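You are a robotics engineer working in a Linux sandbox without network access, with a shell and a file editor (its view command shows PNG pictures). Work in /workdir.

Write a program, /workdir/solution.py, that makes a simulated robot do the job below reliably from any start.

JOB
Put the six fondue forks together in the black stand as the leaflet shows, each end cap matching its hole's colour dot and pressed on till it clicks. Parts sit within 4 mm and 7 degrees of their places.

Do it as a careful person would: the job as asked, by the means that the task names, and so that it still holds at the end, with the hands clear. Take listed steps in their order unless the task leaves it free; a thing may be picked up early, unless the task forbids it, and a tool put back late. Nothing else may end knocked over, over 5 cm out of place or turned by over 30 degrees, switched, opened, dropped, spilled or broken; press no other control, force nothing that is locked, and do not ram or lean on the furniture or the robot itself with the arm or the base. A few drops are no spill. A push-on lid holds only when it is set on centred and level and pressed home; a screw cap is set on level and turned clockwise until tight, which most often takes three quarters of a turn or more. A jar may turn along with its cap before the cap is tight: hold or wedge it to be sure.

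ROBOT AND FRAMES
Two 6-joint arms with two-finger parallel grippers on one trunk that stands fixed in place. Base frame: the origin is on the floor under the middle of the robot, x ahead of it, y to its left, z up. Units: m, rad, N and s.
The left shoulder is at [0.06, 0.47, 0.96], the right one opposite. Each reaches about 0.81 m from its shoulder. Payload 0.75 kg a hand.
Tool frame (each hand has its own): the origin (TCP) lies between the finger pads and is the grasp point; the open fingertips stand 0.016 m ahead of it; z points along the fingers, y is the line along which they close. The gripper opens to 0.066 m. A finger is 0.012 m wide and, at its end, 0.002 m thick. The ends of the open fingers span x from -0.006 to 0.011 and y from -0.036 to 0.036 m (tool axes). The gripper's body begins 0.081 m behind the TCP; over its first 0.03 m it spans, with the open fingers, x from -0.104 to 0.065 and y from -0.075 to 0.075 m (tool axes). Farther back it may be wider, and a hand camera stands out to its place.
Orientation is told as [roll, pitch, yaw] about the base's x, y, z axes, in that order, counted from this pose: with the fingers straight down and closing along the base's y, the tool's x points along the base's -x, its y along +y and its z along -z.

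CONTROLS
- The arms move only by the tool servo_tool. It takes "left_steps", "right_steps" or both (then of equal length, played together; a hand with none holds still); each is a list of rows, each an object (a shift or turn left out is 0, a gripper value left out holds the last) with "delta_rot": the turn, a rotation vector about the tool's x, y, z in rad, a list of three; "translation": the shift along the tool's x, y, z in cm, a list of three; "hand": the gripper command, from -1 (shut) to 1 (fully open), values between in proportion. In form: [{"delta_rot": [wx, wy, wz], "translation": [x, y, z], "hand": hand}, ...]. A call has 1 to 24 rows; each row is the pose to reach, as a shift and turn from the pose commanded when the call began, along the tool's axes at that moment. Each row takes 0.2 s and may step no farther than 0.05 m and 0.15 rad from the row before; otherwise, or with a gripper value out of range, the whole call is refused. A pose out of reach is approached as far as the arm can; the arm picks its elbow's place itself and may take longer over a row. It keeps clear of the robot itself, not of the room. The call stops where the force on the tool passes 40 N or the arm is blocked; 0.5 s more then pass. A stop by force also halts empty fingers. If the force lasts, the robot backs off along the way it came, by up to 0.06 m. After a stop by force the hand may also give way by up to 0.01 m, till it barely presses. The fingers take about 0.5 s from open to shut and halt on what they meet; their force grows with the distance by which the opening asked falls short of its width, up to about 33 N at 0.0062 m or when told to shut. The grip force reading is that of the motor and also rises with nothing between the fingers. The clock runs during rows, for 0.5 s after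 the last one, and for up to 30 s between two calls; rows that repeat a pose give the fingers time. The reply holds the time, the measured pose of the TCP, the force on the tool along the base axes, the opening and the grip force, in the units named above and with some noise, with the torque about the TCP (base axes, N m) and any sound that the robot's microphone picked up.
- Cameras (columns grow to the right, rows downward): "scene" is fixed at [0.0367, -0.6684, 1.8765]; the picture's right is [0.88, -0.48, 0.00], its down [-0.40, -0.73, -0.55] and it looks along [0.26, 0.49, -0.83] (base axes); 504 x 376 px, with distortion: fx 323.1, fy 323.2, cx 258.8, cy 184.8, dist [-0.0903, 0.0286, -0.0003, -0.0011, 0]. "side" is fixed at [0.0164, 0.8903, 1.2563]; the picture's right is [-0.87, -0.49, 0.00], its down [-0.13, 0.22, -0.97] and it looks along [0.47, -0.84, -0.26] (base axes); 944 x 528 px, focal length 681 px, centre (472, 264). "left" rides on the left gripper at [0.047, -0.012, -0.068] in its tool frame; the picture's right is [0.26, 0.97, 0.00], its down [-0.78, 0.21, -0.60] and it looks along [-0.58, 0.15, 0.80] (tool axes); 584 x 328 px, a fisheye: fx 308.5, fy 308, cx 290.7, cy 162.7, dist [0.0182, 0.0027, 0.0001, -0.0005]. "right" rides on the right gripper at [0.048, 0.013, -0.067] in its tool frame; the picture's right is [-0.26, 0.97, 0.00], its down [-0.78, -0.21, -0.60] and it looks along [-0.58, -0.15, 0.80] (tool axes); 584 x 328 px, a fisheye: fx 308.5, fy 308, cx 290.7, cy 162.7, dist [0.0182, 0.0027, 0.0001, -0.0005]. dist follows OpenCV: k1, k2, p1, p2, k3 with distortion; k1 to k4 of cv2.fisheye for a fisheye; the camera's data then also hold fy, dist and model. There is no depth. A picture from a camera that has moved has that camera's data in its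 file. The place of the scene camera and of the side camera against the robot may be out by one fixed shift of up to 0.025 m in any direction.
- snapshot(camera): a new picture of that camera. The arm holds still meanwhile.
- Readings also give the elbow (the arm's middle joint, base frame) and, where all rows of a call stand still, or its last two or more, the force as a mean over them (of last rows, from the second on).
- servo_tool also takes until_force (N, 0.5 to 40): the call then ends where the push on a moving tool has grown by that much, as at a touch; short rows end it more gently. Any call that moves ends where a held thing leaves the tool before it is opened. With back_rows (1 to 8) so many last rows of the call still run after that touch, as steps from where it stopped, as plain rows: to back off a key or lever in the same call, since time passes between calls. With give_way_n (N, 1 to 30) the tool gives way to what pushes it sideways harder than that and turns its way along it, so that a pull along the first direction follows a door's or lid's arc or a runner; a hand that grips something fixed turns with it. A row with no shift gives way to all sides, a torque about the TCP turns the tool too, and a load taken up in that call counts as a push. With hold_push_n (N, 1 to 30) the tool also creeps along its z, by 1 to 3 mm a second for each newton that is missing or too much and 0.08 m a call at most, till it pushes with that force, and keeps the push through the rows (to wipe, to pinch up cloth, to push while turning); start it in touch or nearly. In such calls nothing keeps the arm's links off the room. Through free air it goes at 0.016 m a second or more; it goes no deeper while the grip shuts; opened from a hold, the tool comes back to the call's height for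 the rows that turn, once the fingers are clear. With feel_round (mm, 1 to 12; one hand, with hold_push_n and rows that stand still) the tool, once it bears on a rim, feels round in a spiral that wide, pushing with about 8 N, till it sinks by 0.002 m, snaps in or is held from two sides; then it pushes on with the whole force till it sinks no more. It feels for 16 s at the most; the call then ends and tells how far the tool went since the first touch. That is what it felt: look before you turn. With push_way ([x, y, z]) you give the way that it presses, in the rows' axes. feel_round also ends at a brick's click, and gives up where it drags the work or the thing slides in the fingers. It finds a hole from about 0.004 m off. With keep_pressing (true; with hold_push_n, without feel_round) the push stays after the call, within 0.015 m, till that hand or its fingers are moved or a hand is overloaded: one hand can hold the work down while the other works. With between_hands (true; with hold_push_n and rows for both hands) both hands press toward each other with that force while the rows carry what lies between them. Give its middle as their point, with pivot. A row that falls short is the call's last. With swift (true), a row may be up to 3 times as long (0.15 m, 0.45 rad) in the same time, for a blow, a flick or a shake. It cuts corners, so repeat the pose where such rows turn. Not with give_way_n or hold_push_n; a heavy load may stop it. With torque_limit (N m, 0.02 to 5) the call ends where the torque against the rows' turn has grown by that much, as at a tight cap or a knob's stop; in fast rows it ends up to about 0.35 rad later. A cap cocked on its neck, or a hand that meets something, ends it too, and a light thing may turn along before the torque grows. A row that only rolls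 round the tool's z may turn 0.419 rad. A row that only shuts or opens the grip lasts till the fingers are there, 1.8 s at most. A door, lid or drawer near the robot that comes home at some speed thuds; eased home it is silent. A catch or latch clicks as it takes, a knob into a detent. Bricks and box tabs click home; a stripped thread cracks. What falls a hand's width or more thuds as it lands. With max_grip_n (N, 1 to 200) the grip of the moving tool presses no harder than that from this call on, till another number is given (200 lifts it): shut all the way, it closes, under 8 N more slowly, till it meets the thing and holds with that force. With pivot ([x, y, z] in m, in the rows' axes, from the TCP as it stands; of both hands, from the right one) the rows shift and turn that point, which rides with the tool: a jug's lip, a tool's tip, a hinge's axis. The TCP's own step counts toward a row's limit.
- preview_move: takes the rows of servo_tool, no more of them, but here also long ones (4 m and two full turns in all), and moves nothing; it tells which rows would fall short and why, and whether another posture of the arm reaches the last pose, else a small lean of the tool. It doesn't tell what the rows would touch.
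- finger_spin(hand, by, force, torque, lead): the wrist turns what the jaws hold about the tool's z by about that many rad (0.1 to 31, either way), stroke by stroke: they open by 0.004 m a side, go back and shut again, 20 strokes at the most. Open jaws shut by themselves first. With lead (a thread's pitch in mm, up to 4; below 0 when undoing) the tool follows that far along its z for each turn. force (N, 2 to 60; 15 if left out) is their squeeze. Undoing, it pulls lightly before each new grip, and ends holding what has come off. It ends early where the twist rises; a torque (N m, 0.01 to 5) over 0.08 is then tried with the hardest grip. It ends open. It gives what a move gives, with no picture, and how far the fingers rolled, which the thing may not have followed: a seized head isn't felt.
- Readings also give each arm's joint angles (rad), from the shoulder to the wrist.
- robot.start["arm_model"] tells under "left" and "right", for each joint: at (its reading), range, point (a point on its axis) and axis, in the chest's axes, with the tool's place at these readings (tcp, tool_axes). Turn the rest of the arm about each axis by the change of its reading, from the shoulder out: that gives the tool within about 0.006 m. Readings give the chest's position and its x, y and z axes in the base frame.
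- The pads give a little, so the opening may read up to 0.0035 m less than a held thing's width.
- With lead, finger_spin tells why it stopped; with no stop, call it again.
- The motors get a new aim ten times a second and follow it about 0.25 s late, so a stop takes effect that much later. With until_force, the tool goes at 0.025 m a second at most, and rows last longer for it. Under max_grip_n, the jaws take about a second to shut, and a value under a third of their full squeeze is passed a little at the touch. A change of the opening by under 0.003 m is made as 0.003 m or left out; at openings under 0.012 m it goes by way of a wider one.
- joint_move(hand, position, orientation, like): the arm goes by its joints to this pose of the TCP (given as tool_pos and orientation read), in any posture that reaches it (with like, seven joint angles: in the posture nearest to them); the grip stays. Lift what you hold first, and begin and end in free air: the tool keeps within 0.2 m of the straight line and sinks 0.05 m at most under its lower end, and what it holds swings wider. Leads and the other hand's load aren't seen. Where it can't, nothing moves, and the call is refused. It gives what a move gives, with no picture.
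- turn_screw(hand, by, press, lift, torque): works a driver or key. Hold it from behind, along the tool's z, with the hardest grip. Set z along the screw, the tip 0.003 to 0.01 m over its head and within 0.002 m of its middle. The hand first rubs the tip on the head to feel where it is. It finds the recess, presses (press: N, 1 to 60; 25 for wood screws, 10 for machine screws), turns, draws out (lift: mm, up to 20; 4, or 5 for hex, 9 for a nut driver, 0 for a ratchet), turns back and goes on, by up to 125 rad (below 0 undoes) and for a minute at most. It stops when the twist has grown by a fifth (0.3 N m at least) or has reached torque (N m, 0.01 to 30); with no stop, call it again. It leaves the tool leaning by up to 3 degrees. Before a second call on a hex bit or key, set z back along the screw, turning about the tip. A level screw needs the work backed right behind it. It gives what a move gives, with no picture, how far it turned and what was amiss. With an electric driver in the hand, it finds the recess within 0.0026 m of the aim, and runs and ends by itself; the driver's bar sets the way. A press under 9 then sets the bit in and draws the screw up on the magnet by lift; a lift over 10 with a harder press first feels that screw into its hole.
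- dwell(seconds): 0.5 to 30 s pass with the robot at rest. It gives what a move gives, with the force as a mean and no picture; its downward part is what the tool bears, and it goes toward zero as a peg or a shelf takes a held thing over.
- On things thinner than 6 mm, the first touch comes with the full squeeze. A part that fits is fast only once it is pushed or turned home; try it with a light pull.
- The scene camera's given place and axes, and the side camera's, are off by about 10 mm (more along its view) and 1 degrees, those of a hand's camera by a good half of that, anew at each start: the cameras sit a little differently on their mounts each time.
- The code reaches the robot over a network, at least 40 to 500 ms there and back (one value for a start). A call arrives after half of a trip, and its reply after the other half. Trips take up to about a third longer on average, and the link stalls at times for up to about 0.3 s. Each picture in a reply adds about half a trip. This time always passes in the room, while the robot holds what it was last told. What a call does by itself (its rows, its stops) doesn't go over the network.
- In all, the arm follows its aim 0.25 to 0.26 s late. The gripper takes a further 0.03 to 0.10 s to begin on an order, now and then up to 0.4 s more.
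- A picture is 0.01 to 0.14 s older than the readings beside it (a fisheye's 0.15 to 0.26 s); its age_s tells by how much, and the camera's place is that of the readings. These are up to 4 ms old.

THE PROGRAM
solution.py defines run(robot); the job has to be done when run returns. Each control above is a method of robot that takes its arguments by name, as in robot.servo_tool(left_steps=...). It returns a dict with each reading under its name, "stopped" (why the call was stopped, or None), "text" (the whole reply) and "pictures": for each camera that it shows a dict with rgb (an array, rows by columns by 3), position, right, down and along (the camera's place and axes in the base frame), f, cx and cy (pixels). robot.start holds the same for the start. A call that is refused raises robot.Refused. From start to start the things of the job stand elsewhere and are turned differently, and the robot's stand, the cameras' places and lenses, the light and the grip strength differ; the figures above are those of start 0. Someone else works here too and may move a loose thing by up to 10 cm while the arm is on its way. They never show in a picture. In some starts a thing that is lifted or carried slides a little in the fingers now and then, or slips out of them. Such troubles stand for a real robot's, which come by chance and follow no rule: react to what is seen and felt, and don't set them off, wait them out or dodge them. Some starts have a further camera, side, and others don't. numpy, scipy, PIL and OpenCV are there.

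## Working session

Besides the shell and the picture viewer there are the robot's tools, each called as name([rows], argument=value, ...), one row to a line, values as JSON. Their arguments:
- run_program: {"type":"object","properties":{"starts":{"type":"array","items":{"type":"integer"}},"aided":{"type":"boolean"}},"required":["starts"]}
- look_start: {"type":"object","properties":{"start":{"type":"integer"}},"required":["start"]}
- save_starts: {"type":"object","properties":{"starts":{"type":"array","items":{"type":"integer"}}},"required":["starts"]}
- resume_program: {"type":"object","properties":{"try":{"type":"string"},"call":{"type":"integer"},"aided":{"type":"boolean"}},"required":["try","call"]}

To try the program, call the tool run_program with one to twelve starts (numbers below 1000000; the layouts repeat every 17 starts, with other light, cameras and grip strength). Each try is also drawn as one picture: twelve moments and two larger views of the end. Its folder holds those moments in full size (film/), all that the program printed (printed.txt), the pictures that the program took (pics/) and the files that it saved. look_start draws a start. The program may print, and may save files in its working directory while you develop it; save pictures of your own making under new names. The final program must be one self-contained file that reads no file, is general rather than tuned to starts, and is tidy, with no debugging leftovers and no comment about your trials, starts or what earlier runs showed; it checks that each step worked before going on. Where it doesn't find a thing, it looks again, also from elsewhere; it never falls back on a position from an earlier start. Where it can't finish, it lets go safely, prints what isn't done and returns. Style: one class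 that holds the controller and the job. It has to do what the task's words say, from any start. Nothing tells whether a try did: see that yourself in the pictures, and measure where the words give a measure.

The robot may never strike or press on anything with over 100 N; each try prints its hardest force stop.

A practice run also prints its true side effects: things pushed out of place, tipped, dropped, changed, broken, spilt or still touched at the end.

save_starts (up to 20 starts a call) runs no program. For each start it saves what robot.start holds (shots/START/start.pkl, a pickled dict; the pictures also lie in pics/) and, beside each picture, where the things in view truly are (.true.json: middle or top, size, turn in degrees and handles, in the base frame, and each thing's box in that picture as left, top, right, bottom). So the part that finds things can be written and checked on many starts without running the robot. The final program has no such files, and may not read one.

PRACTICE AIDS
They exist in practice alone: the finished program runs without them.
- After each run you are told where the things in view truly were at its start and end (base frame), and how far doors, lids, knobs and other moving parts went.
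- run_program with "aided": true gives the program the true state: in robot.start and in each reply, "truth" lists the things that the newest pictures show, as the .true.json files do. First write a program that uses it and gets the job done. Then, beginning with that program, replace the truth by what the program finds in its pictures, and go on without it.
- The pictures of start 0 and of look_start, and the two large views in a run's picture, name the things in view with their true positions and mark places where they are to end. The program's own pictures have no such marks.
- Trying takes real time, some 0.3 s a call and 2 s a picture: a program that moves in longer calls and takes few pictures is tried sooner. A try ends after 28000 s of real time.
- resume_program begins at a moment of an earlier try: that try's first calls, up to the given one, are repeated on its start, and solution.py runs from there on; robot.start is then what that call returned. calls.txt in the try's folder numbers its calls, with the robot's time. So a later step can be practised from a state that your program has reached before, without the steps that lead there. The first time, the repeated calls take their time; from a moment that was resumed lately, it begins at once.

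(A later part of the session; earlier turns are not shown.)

View /workdir/runs/017_start24/film.png

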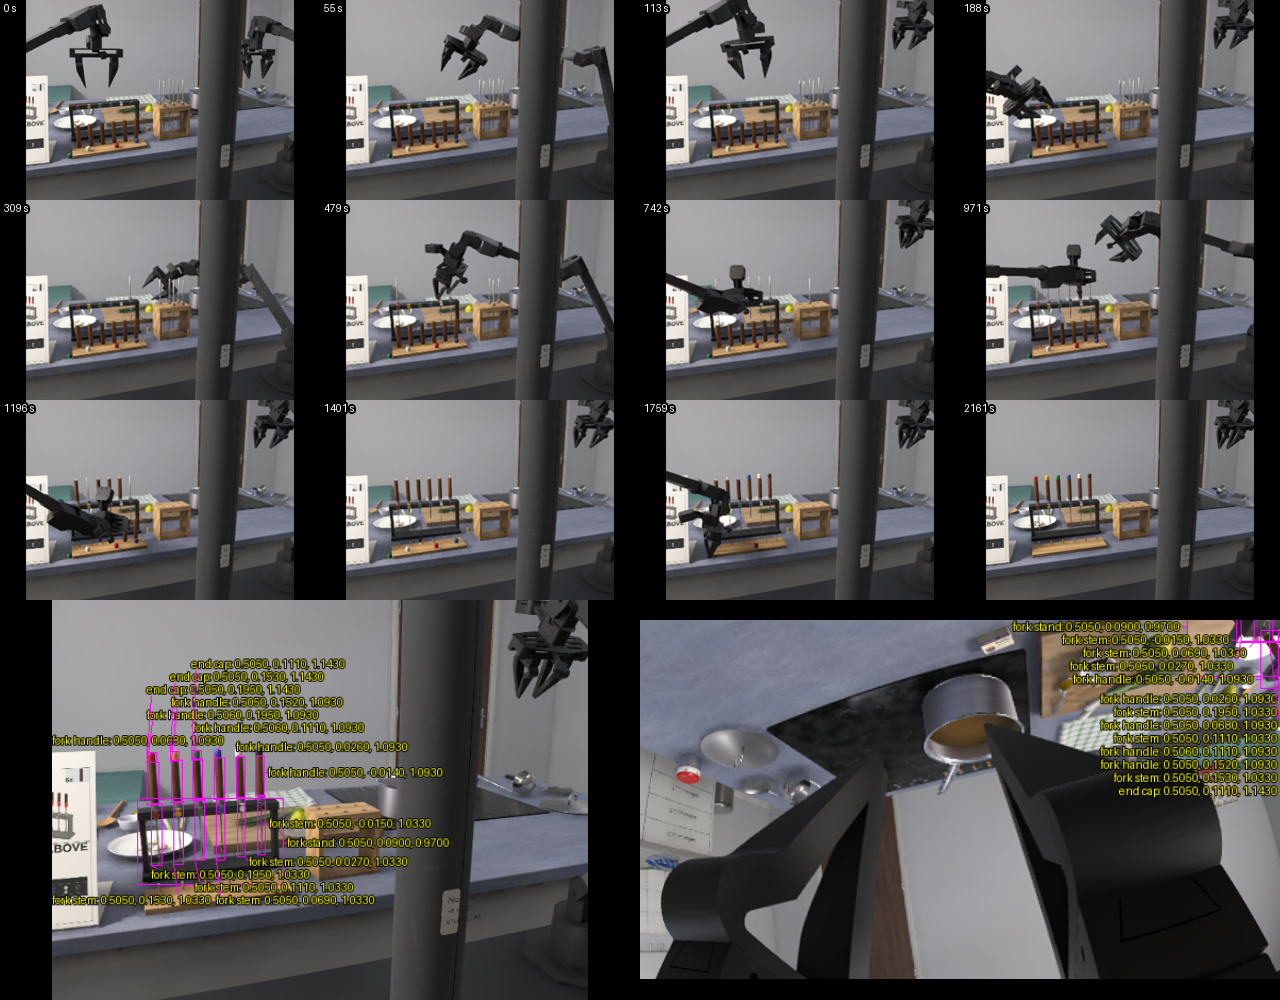

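run_program(starts=[40,41,32,34,35,37], aided=true)

```text
start 40: the program ran to its end; ended at 1737 s after 754 calls; force stops 0; side effects: none; picture: runs/018_start40/film.png
truly, at the start (base frame, m): fork stand middle [0.574, 0.159, 0.97], turned -91.0 degrees; fork stem middle [0.402, -0.069, 1.023], turned -104.0 degrees; fork handle middle [0.445, 0.281, 0.953], turned -92.0 degrees; fork stem middle [0.443, -0.079, 1.023], turned -104.0 degrees; fork handle middle [0.443, 0.239, 0.953], turned -92.0 degrees; fork stem middle [0.393, -0.108, 1.023], turned -104.0 degrees; fork handle middle [0.442, 0.197, 0.953], turned -92.0 degrees; fork stem middle [0.433, -0.118, 1.023], turned -104.0 degrees; fork handle middle [0.44, 0.155, 0.953], turned -92.0 degrees; fork stem middle [0.383, -0.146, 1.023], turned -104.0 degrees; fork handle middle [0.439, 0.113, 0.953], turned -92.0 degrees; fork stem middle [0.424, -0.157, 1.023], turned -104.0 degrees; fork handle middle [0.438, 0.071, 0.953], turned -92.0 degrees; end cap middle [0.395, 0.157, 0.92], turned -92.0 degrees; end cap middle [0.56, -0.046, 0.908], turned 134.0 degrees; end cap middle [0.362, 0.339, 0.908], turned -44.0 degrees
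truly, at the end (base frame, m): fork stand middle [0.574, 0.159, 0.97], turned -91.0 degrees; fork stem middle [0.573, 0.053, 1.033], turned -21.0 degrees; fork handle middle [0.574, 0.221, 1.093], turned -83.0 degrees; fork stem middle [0.575, 0.264, 1.033], turned -31.0 degrees; fork handle middle [0.574, 0.179, 1.093], turned -97.0 degrees; fork stem middle [0.574, 0.095, 1.033], turned -33.0 degrees; fork handle middle [0.574, 0.137, 1.093], turned -89.0 degrees; fork stem middle [0.574, 0.179, 1.033], turned -76.0 degrees; fork handle middle [0.576, 0.264, 1.093], turned -84.0 degrees; fork stem middle [0.574, 0.137, 1.033], turned -84.0 degrees; fork handle middle [0.574, 0.095, 1.093], turned -94.0 degrees; fork stem middle [0.575, 0.221, 1.033], turned -55.0 degrees; fork handle middle [0.573, 0.053, 1.093], turned -100.0 degrees; end cap middle [0.575, 0.264, 1.143], turned -75.0 degrees; end cap middle [0.575, 0.221, 1.143], turned 153.0 degrees; end cap middle [0.574, 0.179, 1.143], turned -102.0 degrees
All six forks are together and every cap has clicked.
[56 c754 2986s/3208s]

start 41: the program ran to its end; ended at 2214 s after 948 calls; force stops 0; side effects: none; picture: runs/018_start41/film.png
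truly, at the start (base frame, m): fork stand middle [0.505, 0.09, 0.97], turned -90.0 degrees; fork stem middle [0.396, -0.125, 1.023], turned -88.0 degrees; fork handle middle [0.38, 0.199, 0.953], turned -88.0 degrees; fork stem middle [0.438, -0.123, 1.023], turned -88.0 degrees; fork handle middle [0.382, 0.157, 0.953], turned -88.0 degrees; fork stem middle [0.397, -0.165, 1.023], turned -88.0 degrees; fork handle middle [0.384, 0.115, 0.953], turned -88.0 degrees; fork stem middle [0.439, -0.163, 1.023], turned -88.0 degrees; fork handle middle [0.386, 0.073, 0.953], turned -88.0 degrees; fork stem middle [0.399, -0.205, 1.023], turned -88.0 degrees; fork handle middle [0.387, 0.031, 0.953], turned -88.0 degrees; fork stem middle [0.441, -0.203, 1.023], turned -88.0 degrees; fork handle middle [0.389, -0.011, 0.953], turned -88.0 degrees; end cap middle [0.34, 0.071, 0.92], turned -88.0 degrees; end cap middle [0.499, -0.088, 0.908], turned 171.0 degrees; end cap middle [0.329, 0.231, 0.908], turned -133.0 degrees
truly, at the end (base frame, m): fork stand middle [0.505, 0.09, 0.97], turned -90.0 degrees; fork stem middle [0.505, -0.015, 1.033], turned -27.0 degrees; fork handle middle [0.505, 0.028, 1.093], turned -85.0 degrees; fork stem middle [0.505, 0.153, 1.033], turned -53.0 degrees; fork handle middle [0.506, 0.069, 1.093], turned -79.0 degrees; fork stem middle [0.505, 0.111, 1.033], turned -46.0 degrees; fork handle middle [0.506, 0.111, 1.093], turned -81.0 degrees; fork stem middle [0.505, 0.069, 1.033], turned -61.0 degrees; fork handle middle [0.506, 0.194, 1.093], turned -19.0 degrees; fork stem middle [0.505, 0.027, 1.033], turned -50.0 degrees; fork handle middle [0.504, 0.152, 1.093], turned -77.0 degrees; fork stem middle [0.505, 0.195, 1.033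], turned -32.0 degrees; fork handle middle [0.506, -0.014, 1.093], turned -40.0 degrees; end cap middle [0.505, 0.195, 1.143], turned -78.0 degrees; end cap middle [0.505, 0.153, 1.143], turned 112.0 degrees; end cap middle [0.505, 0.111, 1.143], turned -99.0 degrees
All six forks are together and every cap has clicked.
[68 c948 3511s/3854s]

start 32: the program ran to its end; ended at 1914 s after 846 calls; force stops 0; side effects: none; picture: runs/018_start32/film.png
truly, at the start (base frame, m): fork stand middle [0.503, -0.012, 0.97], turned -90.0 degrees; fork stem middle [0.424, -0.233, 1.023], turned -120.0 degrees; fork handle middle [0.397, 0.115, 0.953], turned -90.0 degrees; fork stem middle [0.46, -0.254, 1.023], turned -120.0 degrees; fork handle middle [0.397, 0.073, 0.953], turned -90.0 degrees; fork stem middle [0.404, -0.268, 1.023], turned -120.0 degrees; fork handle middle [0.397, 0.031, 0.953], turned -90.0 degrees; fork stem middle [0.44, -0.289, 1.023], turned -120.0 degrees; fork handle middle [0.397, -0.011, 0.953], turned -90.0 degrees; fork stem middle [0.384, -0.303, 1.023], turned -120.0 degrees; fork handle middle [0.397, -0.053, 0.953], turned -90.0 degrees; fork stem middle [0.421, -0.324, 1.023], turned -120.0 degrees; fork handle middle [0.397, -0.095, 0.953], turned -90.0 degrees; end cap middle [0.351, -0.011, 0.92], turned -90.0 degrees; end cap middle [0.385, -0.14, 0.908], turned -109.0 degrees; end cap middle [0.321, 0.194, 0.908], turned -165.0 degrees
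truly, at the end (base frame, m): fork stand middle [0.503, -0.012, 0.97], turned -90.0 degrees; fork stem middle [0.503, -0.117, 1.033], turned -67.0 degrees; fork handle middle [0.504, 0.009, 1.093], turned -84.0 degrees; fork stem middle [0.503, -0.075, 1.033], turned -75.0 degrees; fork handle middle [0.504, 0.051, 1.093], turned -77.0 degrees; fork stem middle [0.503, 0.051, 1.033], turned -51.0 degrees; fork handle middle [0.502, 0.092, 1.093], turned -93.0 degrees; fork stem middle [0.503, -0.033, 1.033], turned -82.0 degrees; fork handle middle [0.503, -0.116, 1.093], turned -62.0 degrees; fork stem middle [0.503, 0.093, 1.033], turned -29.0 degrees; fork handle middle [0.503, -0.074, 1.093], turned -64.0 degrees; fork stem middle [0.503, 0.009, 1.033], turned -58.0 degrees; fork handle middle [0.503, -0.032, 1.093], turned -69.0 degrees; end cap middle [0.503, 0.093, 1.143], turned -22.0 degrees; end cap middle [0.503, 0.051, 1.143], turned 152.0 degrees; end cap middle [0.503, 0.009, 1.143], turned 147.0 degrees
Trying again: a cap is not where it should be.
All six forks are together and every cap has clicked.
[67 c846 3116s/3453s]

start 34: the program ran to its end; ended at 1647 s after 748 calls; force stops 0; side effects: none; picture: runs/018_start34/film.png
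truly, at the start (base frame, m): fork stand middle [0.505, -0.01, 0.97], turned -90.0 degrees; fork stem middle [0.406, -0.243, 1.023], turned -66.0 degrees; fork handle middle [0.386, 0.118, 0.953], turned -87.0 degrees; fork stem middle [0.445, -0.226, 1.023], turned -66.0 degrees; fork handle middle [0.388, 0.076, 0.953], turned -87.0 degrees; fork stem middle [0.423, -0.279, 1.023], turned -66.0 degrees; fork handle middle [0.39, 0.034, 0.953], turned -87.0 degrees; fork stem middle [0.461, -0.262, 1.023], turned -66.0 degrees; fork handle middle [0.392, -0.008, 0.953], turned -87.0 degrees; fork stem middle [0.439, -0.316, 1.023], turned -66.0 degrees; fork handle middle [0.394, -0.05, 0.953], turned -87.0 degrees; fork stem middle [0.477, -0.299, 1.023], turned -66.0 degrees; fork handle middle [0.396, -0.092, 0.953], turned -87.0 degrees; end cap middle [0.346, -0.011, 0.92], turned -87.0 degrees; end cap middle [0.351, -0.095, 0.92], turned -87.0 degrees; end cap middle [0.319, 0.186, 0.908], turned -13.0 degrees
truly, at the end (base frame, m): fork stand middle [0.505, -0.01, 0.97], turned -90.0 degrees; fork stem middle [0.505, 0.095, 1.033], turned 2.0 degrees; fork handle middle [0.505, 0.094, 1.093], turned -70.0 degrees; fork stem middle [0.505, -0.073, 1.033], turned -31.0 degrees; fork handle middle [0.506, 0.053, 1.093], turned -74.0 degrees; fork stem middle [0.505, 0.053, 1.033], turned -17.0 degrees; fork handle middle [0.505, 0.011, 1.093], turned -67.0 degrees; fork stem middle [0.505, -0.115, 1.033], turned -87.0 degrees; fork handle middle [0.506, -0.115, 1.093], turned -64.0 degrees; fork stem middle [0.505, 0.011, 1.033], turned -16.0 degrees; fork handle middle [0.506, -0.073, 1.093], turned -83.0 degrees; fork stem middle [0.505, -0.031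, 1.033], turned -73.0 degrees; fork handle middle [0.505, -0.03, 1.093], turned -71.0 degrees; end cap middle [0.505, 0.095, 1.143], turned -106.0 degrees; end cap middle [0.505, 0.053, 1.143], turned -58.0 degrees; end cap middle [0.505, 0.011, 1.143], turned -150.0 degrees
All six forks are together and every cap has clicked.
[53 c748 2822s/3046s]

start 35: the program ran to its end; ended at 1712 s after 753 calls; force stops 0; side effects: none; picture: runs/018_start35/film.png
truly, at the start (base frame, m): fork stand middle [0.485, 0.093, 0.97], turned -97.0 degrees; fork stem middle [0.449, -0.153, 1.023], turned -114.0 degrees; fork handle middle [0.366, 0.203, 0.953], turned -91.0 degrees; fork stem middle [0.487, -0.169, 1.023], turned -114.0 degrees; fork handle middle [0.365, 0.161, 0.953], turned -91.0 degrees; fork stem middle [0.433, -0.189, 1.023], turned -114.0 degrees; fork handle middle [0.364, 0.119, 0.953], turned -91.0 degrees; fork stem middle [0.471, -0.206, 1.023], turned -114.0 degrees; fork handle middle [0.363, 0.077, 0.953], turned -91.0 degrees; fork stem middle [0.417, -0.226, 1.023], turned -114.0 degrees; fork handle middle [0.362, 0.035, 0.953], turned -91.0 degrees; fork stem middle [0.455, -0.243, 1.023], turned -114.0 degrees; fork handle middle [0.361, -0.007, 0.953], turned -91.0 degrees; end cap middle [0.317, 0.078, 0.92], turned -91.0 degrees; end cap middle [0.315, -0.006, 0.92], turned -91.0 degrees; end cap middle [0.319, 0.254, 0.908], turned 29.0 degrees
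truly, at the end (base frame, m): fork stand middle [0.485, 0.093, 0.97], turned -97.0 degrees; fork stem middle [0.493, 0.156, 1.033], turned -74.0 degrees; fork handle middle [0.484, 0.072, 1.093], turned -41.0 degrees; fork stem middle [0.483, 0.072, 1.033], turned -66.0 degrees; fork handle middle [0.478, 0.03, 1.093], turned -80.0 degrees; fork stem middle [0.487, 0.114, 1.033], turned -49.0 degrees; fork handle middle [0.487, 0.113, 1.093], turned -12.0 degrees; fork stem middle [0.497, 0.197, 1.033], turned -51.0 degrees; fork handle middle [0.493, 0.155, 1.093], turned -18.0 degrees; fork stem middle [0.473, -0.011, 1.033], turned -71.0 degrees; fork handle middle [0.497, 0.197, 1.093], turned -31.0 degrees; fork stem middle [0.478, 0.03, 1.033], turned -89.0 degrees; fork handle middle [0.473, -0.011, 1.093], turned -52.0 degrees; end cap middle [0.497, 0.197, 1.143], turned -129.0 degrees; end cap middle [0.493, 0.156, 1.143], turned -103.0 degrees; end cap middle [0.487, 0.114, 1.143], turned -20.0 degrees
All six forks are together and every cap has clicked.
[60 c753 2820s/3052s]

start 37: the program ran to its end; ended at 1867 s after 753 calls; force stops 0; side effects: none; picture: runs/018_start37/film.png
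truly, at the start (base frame, m): fork stand middle [0.505, 0.04, 0.97], turned -90.0 degrees; fork stem middle [0.377, -0.142, 1.023], turned -104.0 degrees; fork handle middle [0.373, 0.17, 0.953], turned -86.0 degrees; fork stem middle [0.418, -0.152, 1.023], turned -104.0 degrees; fork handle middle [0.375, 0.128, 0.953], turned -86.0 degrees; fork stem middle [0.367, -0.181, 1.023], turned -104.0 degrees; fork handle middle [0.378, 0.086, 0.953], turned -86.0 degrees; fork stem middle [0.408, -0.191, 1.023], turned -104.0 degrees; fork handle middle [0.381, 0.044, 0.953], turned -86.0 degrees; fork stem middle [0.357, -0.22, 1.023], turned -104.0 degrees; fork handle middle [0.383, 0.002, 0.953], turned -86.0 degrees; fork stem middle [0.398, -0.23, 1.023], turned -104.0 degrees; fork handle middle [0.386, -0.04, 0.953], turned -86.0 degrees; end cap middle [0.335, 0.041, 0.92], turned -86.0 degrees; end cap middle [0.331, -0.03, 0.92], turned 7.0 degrees; end cap middle [0.336, 0.253, 0.908], turned 66.0 degrees
truly, at the end (base frame, m): fork stand middle [0.505, 0.04, 0.97], turned -90.0 degrees; fork stem middle [0.505, -0.065, 1.033], turned -48.0 degrees; fork handle middle [0.506, 0.019, 1.093], turned -85.0 degrees; fork stem middle [0.505, 0.145, 1.033], turned -49.0 degrees; fork handle middle [0.506, 0.061, 1.093], turned -79.0 degrees; fork stem middle [0.505, 0.061, 1.033], turned -44.0 degrees; fork handle middle [0.505, 0.102, 1.093], turned -77.0 degrees; fork stem middle [0.505, 0.103, 1.033], turned -179.0 degrees; fork handle middle [0.505, 0.144, 1.093], turned -6.0 degrees; fork stem middle [0.505, -0.023, 1.033], turned -64.0 degrees; fork handle middle [0.506, -0.064, 1.093], turned -59.0 degrees; fork stem middle [0.505, 0.019, 1.033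], turned -85.0 degrees; fork handle middle [0.506, -0.023, 1.093], turned -54.0 degrees; end cap middle [0.505, 0.145, 1.143], turned -129.0 degrees; end cap middle [0.505, 0.103, 1.143], turned -9.0 degrees; end cap middle [0.505, 0.061, 1.143], turned 6.0 degrees
Trying again: a cap is not where it should be.
All six forks are together and every cap has clicked.
[61 c753 3077s/3329s]
```

```bash
cd /workdir && for s in 40 41 32 34 35 37; do echo == $s; grep -c "lower to" runs/018_start$s/log.txt; grep -E "TROUBLE|NO PLAN|press|refused|FAIL" runs/018_start$s/log.txt; grep -E "lower to (17|100|125)" runs/018_start$s/log.txt | wc -l; done; cat t29.py; ls runs/018_start40 | head -30; ls runs/018_start40/film
```

```text
== 40
58
    press True F 23.688 off [ 0.5 -0.3 -4.2] from 1.7 [-1.6, 1.7, 20.8]
    press True F 14.236 off [ 0.6  0.2 -0.5] from 1.9 [2.4, -2.5, 16.4]
    press True F 19.231999999999996 off [ 0.7  0.5 -1.1] from 1.0 [-1.7, 1.6, 18.9]
    press True F 23.688 off [ 0.6 -0.1 -1.8] from 1.8 [-0.6, 0.6, 22.0]
    press True F 14.524 off [ 1.3  0.5 -0.3] from 1.3 [-3.5, 1.3, 14.2]
    press True F 18.854 off [-0.3  0.6 -0.9] from 1.3 [-1.7, 2.0, 16.8]
7
== 41
65
    press True F 9.708 off [ 0.2  0.2 -0.1] from 1.4 [-1.3, 1.3, 11.6]
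    press True F 14.344 off [ 0.8 -0.6  0.3] from 1.9 [-2.5, 1.7, 14.7]
    press True F 19.178 off [ 0.3 -0.1 -0.1] from 1.4 [-1.1, -2.1, 18.5]
    press True F 23.832 off [ 0.7 -0.1 -4. ] from 2.6 [1.2, 0.0, 22.9]
    press True F 14.487999999999998 off [ 1.4  0.1 -0.4] from 1.2 [-0.8, 0.3, 16.5]
    press True F 14.487999999999998 off [ 1.3 -0.7 -1.6] from 1.2 [2.3, -1.8, 16.9]
6
== 32
58
    press True F 18.961999999999996 off [-0.8 -0.2 -2. ] from 1.6 [-4.7, 5.9, 15.8]
    press True F 14.272 off [-0.9  1.1  0.1] from 1.8 [-2.9, 3.4, 14.7]
    press False F 23.832 off [  0.2   0.1 -24.3] from 1.4 [1.8, -0.1, 15.4]
[53 c672 2388s/2626s]  spot cap q 0.28 moved [0. 5. 0.] FAIL  4
    TROUBLE a cap is not where it should be
    press True F 14.379999999999999 off [ 0.2  0.2 -0.2] from 1.4 [-3.5, -1.9, 13.8]
    press True F 19.07 off [ 0.2 -0.2 -0.7] from 1.4 [1.3, 0.6, 20.2]
    press True F 23.544 off [ 0.2  0.4 -5.1] from 1.2 [-1.3, -3.5, 19.6]
    press True F 22 off [-0.1 -0.4 14.2] from 16.0 [-0.5, 1.5, 22.7]
7
== 34
55
    press True F 17.936 off [ 0.7  0.  -0.1] from 1.5 [1.4, -0.4, 20.6]
    press True F 22.464 off [-0.3  0.6  0.1] from 2.3 [-1.7, 3.1, 20.5]
    press True F 17.828 off [-0.1  0.3  0.1] from 1.8 [-2.5, 0.2, 19.2]
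    press True F 22.104 off [ 0.8  0.1 -0.5] from 1.3 [-2.8, -6.2, 19.4]
    press True F 21.816 off [-0.9  1.6 -3.7] from 1.0 [-0.2, -1.7, 20.6]
    press True F 13.48 off [ 0.1  0.8 -1.3] from 1.7 [0.5, -0.1, 14.8]
6
== 35
51
    press True F 9.654 off [0.7 0.1 0.3] from 1.3 [-1.4, 1.0, 12.2]
    press True F 19.285999999999998 off [-0.3  0.9 -0.3] from 1.2 [-1.2, 4.3, 19.4]
    press True F 9.69 off [ 0.1  0.7 -0.1] from 1.0 [-2.9, 2.8, 9.8]
    press True F 18.691999999999997 off [-0.6 -0.3 -0.1] from 1.8 [-3.5, -5.5, 17.0]
    press True F 14.524 off [0.4 0.6 0.6] from 1.8 [-0.5, 2.1, 14.7]
    press True F 18.908 off [ 0.7 -0.9  0.6] from 2.2 [0.3, 0.7, 20.3]
0
== 37
45
    press True F 19.178 off [ 0.6 -0.3  0. ] from 1.7 [-0.1, -1.1, 20.8]
[48 c567 2207s/2382s]  spot cap q 0.27 moved [10.1  4.1  0. ] FAIL  4
    TROUBLE a cap is not where it should be
    press True F 14.487999999999998 off [0.3 0.1 0.1] from 1.3 [-0.9, -3.3, 16.7]
    press True F 14.416 off [-0.  -0.2  0.1] from 1.3 [-0.1, -0.4, 16.0]
    press True F 19.07 off [ 0.4 -0.5 -0.2] from 1.6 [-1.2, -0.6, 22.1]
    press True F 14.416 off [1.  0.1 0.2] from 1.7 [-2.2, 1.0, 15.5]
    press True F 14.344 off [1.1 0.8 0.1] from 1.1 [2.1, 2.1, 18.9]
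0
import re,glob,numpy as np,collections
np.set_printoptions(precision=2,suppress=True)
R=collections.defaultdict(list)
for f in sorted(glob.glob('runs/01[456]_*/log.txt')):
    L=open(f).read().split('\n'); kind=None
    for i,l in enumerate(L):
        m=re.search(r'PLAN (\w+) (\w+)',l)
        if m: kind,hand=m.groups()
        m=re.search(r'meas q.*eyes (\[.*\]) true-est \[(.*?)\]',l)
        if m:
            eyes=eval(m.group(1))[:-1]; e=np.array(m.group(2).split(),float); az=np.radians([a[1] for a in eyes]); d=np.array([np.cos(az).mean(),np.sin(az).mean()]); d/=np.linalg.norm(d)
            low=[x for x in L[i+1:i+5] if 'lower to' in x]
            if not low: continue
            m2=re.search(r'lower to (-?\d+): \[(.*?)\]',low[0]); ok=float(m2.group(2).split()[2])<int(m2.group(1))+(5 if kind!='cap' else 7)
            R[kind].append((f[5:-8],hand,e[:2]@d,e[0]*-d[1]+e[1]*d[0],e[2],np.ptp(np.degrees(az)),ok))
for k,r in R.items():
    a=np.array([x[2:] for x in r],float); print(k,len(a),'mean',a.mean(0),'sd',a.std(0))
    for lo,hi in ((0,25),(25,40),(40,55),(55,200)):
        b=a[(a[:,3]>=lo)&(a[:,3]<hi)]
        if len(b): print('  base',lo,hi,len(b),b.mean(0),b.std(0)[:3])
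for run in sorted({x[0] for x in R['stem']}):
    a=np.array([x[2:] for x in R['stem'] if x[0]==run],float); print(run,len(a),a.mean(0))
001_spot.jpg
001_spot.pkl
002_meas.jpg
002_meas.pkl
003_spot.jpg
003_spot.pkl
004_spot.jpg
004_spot.pkl
005_meas.jpg
005_meas.pkl
006_spot.jpg
006_spot.pkl
007_spot.jpg
007_spot.pkl
008_meas.jpg
008_meas.pkl
009_meas.jpg
009_meas.pkl
010_meas.jpg
010_meas.pkl
011_spot.jpg
011_spot.pkl
012_spot.jpg
012_spot.pkl
013_meas.jpg
013_meas.pkl
014_spot.jpg
014_spot.pkl
015_spot.jpg
015_spot.pkl
00_0s.png
01_45s.png
02_98s.png
03_173s.png
04_287s.png
05_396s.png
06_614s.png
07_838s.png
08_1035s.png
09_1221s.png
10_1521s.png
11_1737s.png
```

```bash
cd /workdir && grep -n -B12 -A22 "press False" runs/018_start32/log.txt | cut -c1-220; tail -14 runs/018_start32/log.txt | cut -c1-200
```

```text
229-    !! None {'heard': 'snap'}
230-    press True F 14.272 off [-0.9  1.1  0.1] from 1.8 [-2.9, 3.4, 14.7]
231-w32 call 633
232-[50 c633 2204s/2423s] PLAN cap left cap 820 [349. -12. 912.] -> 0 ease 0.33 tilt 30 h 12
233-    settle [-3.6 -1.5  2.9] -> [-0.7  0.3  1.7] ang 0.55 n 1
234-[51 c640 2241s/2460s]  spot cap q 0.62 moved [ 3.4 -0.   0. ]  true-est [-2.7  1.   0. ] tilt 0 0
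235-    settle [-0.2 -1.   0.8] -> [-0.2 -0.3 -0.5] ang 0.26 n 2
236-    grip 13.9 mm 33 N
237-w33 call 646
238-[52 c655 2283s/2504s]  meas q [0.67 0.49 0.5 ] off [-1.4  0.3 23. ] -> [-4.  -0.8 21.3] tilt 0.4 seat 0.1 eyes [(226, 48, 10), (258, 17, 17), (90, -19, 15)] true-est [-2.5 -1.3  0.4] tilt 0
239-    settle [0.9 0.8 1.6] -> [-0.4 -0.2  0.4] ang 0.37 n 1
240-    lower to -1: [-1.   0.3  1.4] F [4.5, -6.6, 2.1] w 13.9
241:    press False F 23.832 off [  0.2   0.1 -24.3] from 1.4 [1.8, -0.1, 15.4]
242-w34 call 666
243-[52 c666 2359s/2597s] PLAN cap right cap 1045 [349.  73. 912.] -> 4 ease 0.33 tilt 30 h 12
244-    settle [-2.1  3.8  1.3] -> [-0.6  1.1 -1.6] ang 0.42 n 1
245-[53 c672 2388s/2626s]  spot cap q 0.28 moved [0. 5. 0.] FAIL  4
246-    TROUBLE a cap is not where it should be
247-w35 call 672
248-[54 c677 2404s/2647s]  identify 1 0.71 [('0.64', [392, 55, 920], '', 4), ('0.41', [625, 86, 907], 'L', 4), ('0.37', [534, 109, 922], 'L', 4), ('0.37', [395, 38, 919], 'L', 1), ('0.37', [609, 52, 906], 'L', 5)]
249-[55 c680 2412s/2656s]  identify 1 0.68 [('0.60', [392, 54, 920], '', 4)]
250-    keep cap 1247 [392.  54. 920.] axis [0. 0. 1.] 4 
251-w36 call 680
252-[55 c680 2412s/2678s] PLAN cap right cap 1247 [392.  54. 912.] -> 4 ease 0.20 tilt 38 h 12
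253-    settle [-0.   2.4  5.7] -> [-0.2  0.6  1.1] ang 0.46 n 1
254-[56 c686 2447s/2713s]  spot cap q 0.70 moved [-0.3  1.8  0. ]   4
255-    settle [2.6 0.6 0.6] -> [ 0.2 -0.4 -0.2] ang 0.60 n 2
256-    grip 13.4 mm 33 N
257-w37 call 692
258-[57 c701 2504s/2771s]  meas q [0.29 0.45 0.39] off [ 0.8  1.3 23.5] -> [ 2.4 -0.8 24. ] tilt 0.3 seat 0.0 eyes [(266, -14, 0), (263, -62, 15), (104, 57, 22)] 
259-    settle [ 0.6 -0.7  3.5] -> [-0.2  0.   0.2] ang 0.29 n 4
260-    lower to -1: [-0.   0.4  1.4] F [7.8, 4.1, 4.3] w 13.4
261-    !! None {'heard': 'snap'}
262-    press True F 14.379999999999999 off [ 0.2  0.2 -0.2] from 1.4 [-3.5, -1.9, 13.8]
263-w38 call 713
    !! None {'heard': 'snap'}
    press True F 23.544 off [ 0.2  0.4 -5.1] from 1.2 [-1.3, -3.5, 19.6]
w45 call 810
    settle [-0.3  1.  -2.1] -> [-0.3  1.  -2.1] ang 0.38 n 0
[65 c815 3019s/3355s]  spot cap q 0.68 moved [ 0.1 -0.3  0. ]  true-est [-0.3 -1.   1.7] tilt 0 0
    grip 0.0 mm 26 N
    settle [ 0.4 -1.1  8.8] -> [0.3 0.7 0.2] ang 0.87 n 2
    !! None {'heard': 'snap'}
    press True F 22 off [-0.1 -0.4 14.2] from 16.0 [-0.5, 1.5, 22.7]
    settle [0.5 2.  2.4] -> [0.5 2.  2.4] ang 0.41 n 0
[66 c834 3089s/3426s]  spot rack q 0.68 moved [-0.3  0.6  0. ]   
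    settle [-1.4  0.9 -1.1] -> [-0.1  0.4  0.1] ang 0.73 n 3
    grip 9.5 mm 33 N
[67 c845 3112s/3449s]  spot rack q 0.69 moved [-1.6 -1.   0. ]   
```

```bash
cd /workdir && for s in 40 41 32 34; do echo == $s; grep -E "PLAN|meas|lower to" runs/018_start$s/log.txt | awk '/PLAN/{p=$0} /meas/{m=$0} /lower to (17|100|125)/{ if(m!=last){print substr(p,1,110); print m; last=m}; print prev} {prev=$0}' | sed -e 's/eyes/\n      eyes/' | cut -c1-170; done
```

```text
== 40
[6 c142 328s/391s] PLAN stem left stem 167 [ 442.  -81. 1030.] -> 0 ease 1.01 tilt -0 h 70
[8 c165 405s/470s]  meas q [0.45 0.39 0.5 ] off [  0.1  -0.3 131.3] -> [ -2.8   0.6 128.9] tilt 0.8 seat 0.0 
      eyes [(319, 58, 18), (356, 31, 18), (174, 12, 63)] true-est [-2.9 -2.6 -0.9] tilt 0
    lower to 107: [ -0.4   3.6 117.1] F [2.2, -3.3, 10.1] w 3.0
    lower to 107: [ -0.5   3.8 116.9] F [3.1, -2.1, 9.0] w 3.0
    lower to 107: [  0.    3.  117.1] F [1.9, -2.2, 8.6] w 3.0
[6 c142 328s/391s] PLAN stem left stem 167 [ 442.  -81. 1030.] -> 0 ease 1.01 tilt -0 h 70
[9 c187 485s/551s]  meas q [0.42 0.58 0.38] off [  0.5   0.5 131.9] -> [ -0.2  -3.7 133.7] tilt 1.0 seat 0.0 
      eyes [(355, 59, 8), (334, 36, 15), (179, 14, 64)] true-est [-3.1 -3.6 -1.7] tilt 3
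    lower to 107: [ -0.2   4.  120.5] F [3.3, -2.0, 11.8] w 3.0
    lower to 107: [ -1.4   3.5 120.3] F [2.7, -2.3, 10.9] w 3.0
    lower to 107: [ -0.5   4.  119.9] F [2.9, -2.3, 9.1] w 3.0
[46 c613 2339s/2523s] PLAN cap left cap 831 [393. 149. 912.] -> 0 ease 0.33 tilt 30 h 12
[48 c634 2411s/2596s]  meas q [0.61 0.44 0.53] off [-1.1 -0.5 22.9] -> [-2.6  0.8 24. ] tilt 1.0 seat 0.0 
      eyes [(314, 45, 15), (338, 27, 12), (94, 5, 15)] true-est [-2.8 -1.7 -0.3] tilt 1
    lower to -1: [-0.1  0.3  8.6] F [4.7, -3.9, 5.5] w 13.9
== 41
[18 c285 857s/945s] PLAN stem left stem 167 [ 506.  196. 1040.] -> 1 ease 1.02 tilt -0 h 50
[20 c309 933s/1023s]  meas q [0.44 0.49 0.45] off [  0.7  -1.5 129.1] -> [  5.7   1.4 130.7] tilt 1.0 seat 0.0 
      eyes [(241, 56, 20), (277, 24, 14), (160, -5, 61)] true-est [ 0.   0.9 -0.7] tilt 1
    lower to 107: [ -0.8   2.9 117. ] F [0.9, -1.5, 8.0] w 3.0
    lower to 107: [  0.2   2.5 116.7] F [0.7, -2.0, 7.0] w 3.0
    lower to 107: [ -0.8   2.4 116.8] F [1.6, -2.6, 7.6] w 3.0
[63 c869 3259s/3598s] PLAN cap left cap 913 [349.  73. 912.] -> 2 ease 0.33 tilt 30 h 12
[65 c887 3317s/3658s]  meas q [0.8  0.26 0.48] off [-0.8  0.3 25.6] -> [-3.1 -4.1 27. ] tilt 0.7 seat 0.1 
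      eyes [(224, 59, 10), (356, 5, 8), (91, -2, 20)] true-est [-2.8 -4.3  0.6] tilt 0
    lower to -1: [-0.3  0.4  7.5] F [4.0, -4.9, 5.9] w 13.2
    lower to -1: [0.5 0.5 7.6] F [3.6, -4.2, 4.6] w 13.2
    lower to -1: [-1.2 -0.1  7.7] F [4.6, -5.7, 4.3] w 13.2
== 32
[3 c105 223s/282s] PLAN stem right stem 182 [ 403. -269. 1030.] -> 1 ease 1.02 tilt -0 h 50
[5 c123 275s/336s]  meas q [0.5  0.51 0.61] off [  2.2   0.7 133. ] -> [  1.9   2.5 133.7] tilt 0.3 seat 0.0 
      eyes [(224, -46, 21), (297, -10, 20), (160, 16, 58)] true-est [-2.3  1.4 -1.7] tilt 0
    lower to 107: [ -1.1   0.5 112.2] F [3.7, 6.4, 2.0] w 2.7
[9 c171 409s/478s] PLAN stem right stem 183 [ 440. -290. 1030.] -> 3 ease 1.02 tilt 15 h 88
[11 c191 481s/551s]  meas q [0.58 0.43 0.62] off [  0.8   3.2 136.3] -> [  1.3   3.8 137.9] tilt 1.7 seat 0.0 
      eyes [(189, -47, 18), (273, -12, 18), (220, 17, 65)] true-est [-2.   2.  -1.8] tilt 1
    lower to 107: [ -0.2   1.4 118.1] F [3.4, 6.4, 5.7] w 3.1
    lower to 107: [ -1.5   0.7 112.5] F [4.5, 6.3, 3.5] w 3.1
    lower to 107: [ -2.3   1.9 118.3] F [5.1, 6.3, 4.0] w 3.1
[13 c228 604s/678s] PLAN stem right stem 180 [ 423. -234. 1030.] -> 5 ease 1.03 tilt 30 h 88
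[15 c249 679s/754s]  meas q [0.56 0.49 0.73] off [  1.9   0.7 134.9] -> [  0.8   4.6 135.5] tilt 0.9 seat 0.0 
      eyes [(202, -49, 20), (287, -8, 20), (244, 11, 66)] true-est [-2.   1.9 -1.5] tilt 0
    lower to 107: [ -1.2   1.6 117.9] F [3.4, 5.8, 5.5] w 2.9
    lower to 107: [ -1.6   1.4 112.1] F [5.2, 5.1, 4.4] w 2.9
    lower to 107: [ -2.4   3.6 118.2] F [4.3, 5.5, 5.5] w 2.9
== 34
[12 c207 586s/666s] PLAN stem right stem 169 [ 455. -263. 1030.] -> 5 ease 1.02 tilt -0 h 70
[14 c227 651s/733s]  meas q [0.39 0.49 0.65] off [ -1.   -2.6 131.6] -> [ -5.5  -7.  132.7] tilt 2.1 seat 0.0 
      eyes [(280, -58, 21), (281, -49, 17), (184, -29, 61)] true-est [ 2.  -3.8  0.4] tilt 0
    lower to 107: [ -0.2   1.2 116.5] F [3.6, 6.3, 4.2] w 3.0
    lower to 107: [ -2.3   2.  116.4] F [2.7, 6.4, 4.7] w 3.0
    lower to 107: [  0.1   2.3 116.6] F [3.2, 7.8, 4.3] w 3.0
[42 c530 1826s/1990s] PLAN cap left cap 790 [344. -95. 912.] -> 1 ease 0.32 tilt 30 h 12
[44 c550 1909s/2075s]  meas q [0.75 0.17 0.51] off [ 0.  -2.2 21.9] -> [ 2.7 -6.3 22. ] tilt 1.3 seat 0.1 
      eyes [(235, 57, 11), (358, 5, 10), (105, 6, 16)] true-est [ 1.4  2.5 -0.3] tilt 1
    lower to -1: [-1.9 -0.6  9. ] F [5.0, -6.4, 6.2] w 13.8
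    lower to -1: [-2.1 -0.5  9. ] F [4.5, -6.2, 5.8] w 13.8
[49 c667 2481s/2697s] PLAN cap right cap 877 [338.  71. 912.] -> 4 ease 0.33 tilt 30 h 12
[51 c690 2567s/2785s]  meas q [0.53 0.16 0.45] off [ 1.7  0.4 21.8] -> [ 7.6  1.  18.9] tilt 1.2 seat 0.1 
      eyes [(197, -60, 10), (330, -4, 6), (97, 0, 17)] 
    lower to -1: [ 0.1 -1.2  7.5] F [4.8, 6.7, 4.7] w 13.8
```

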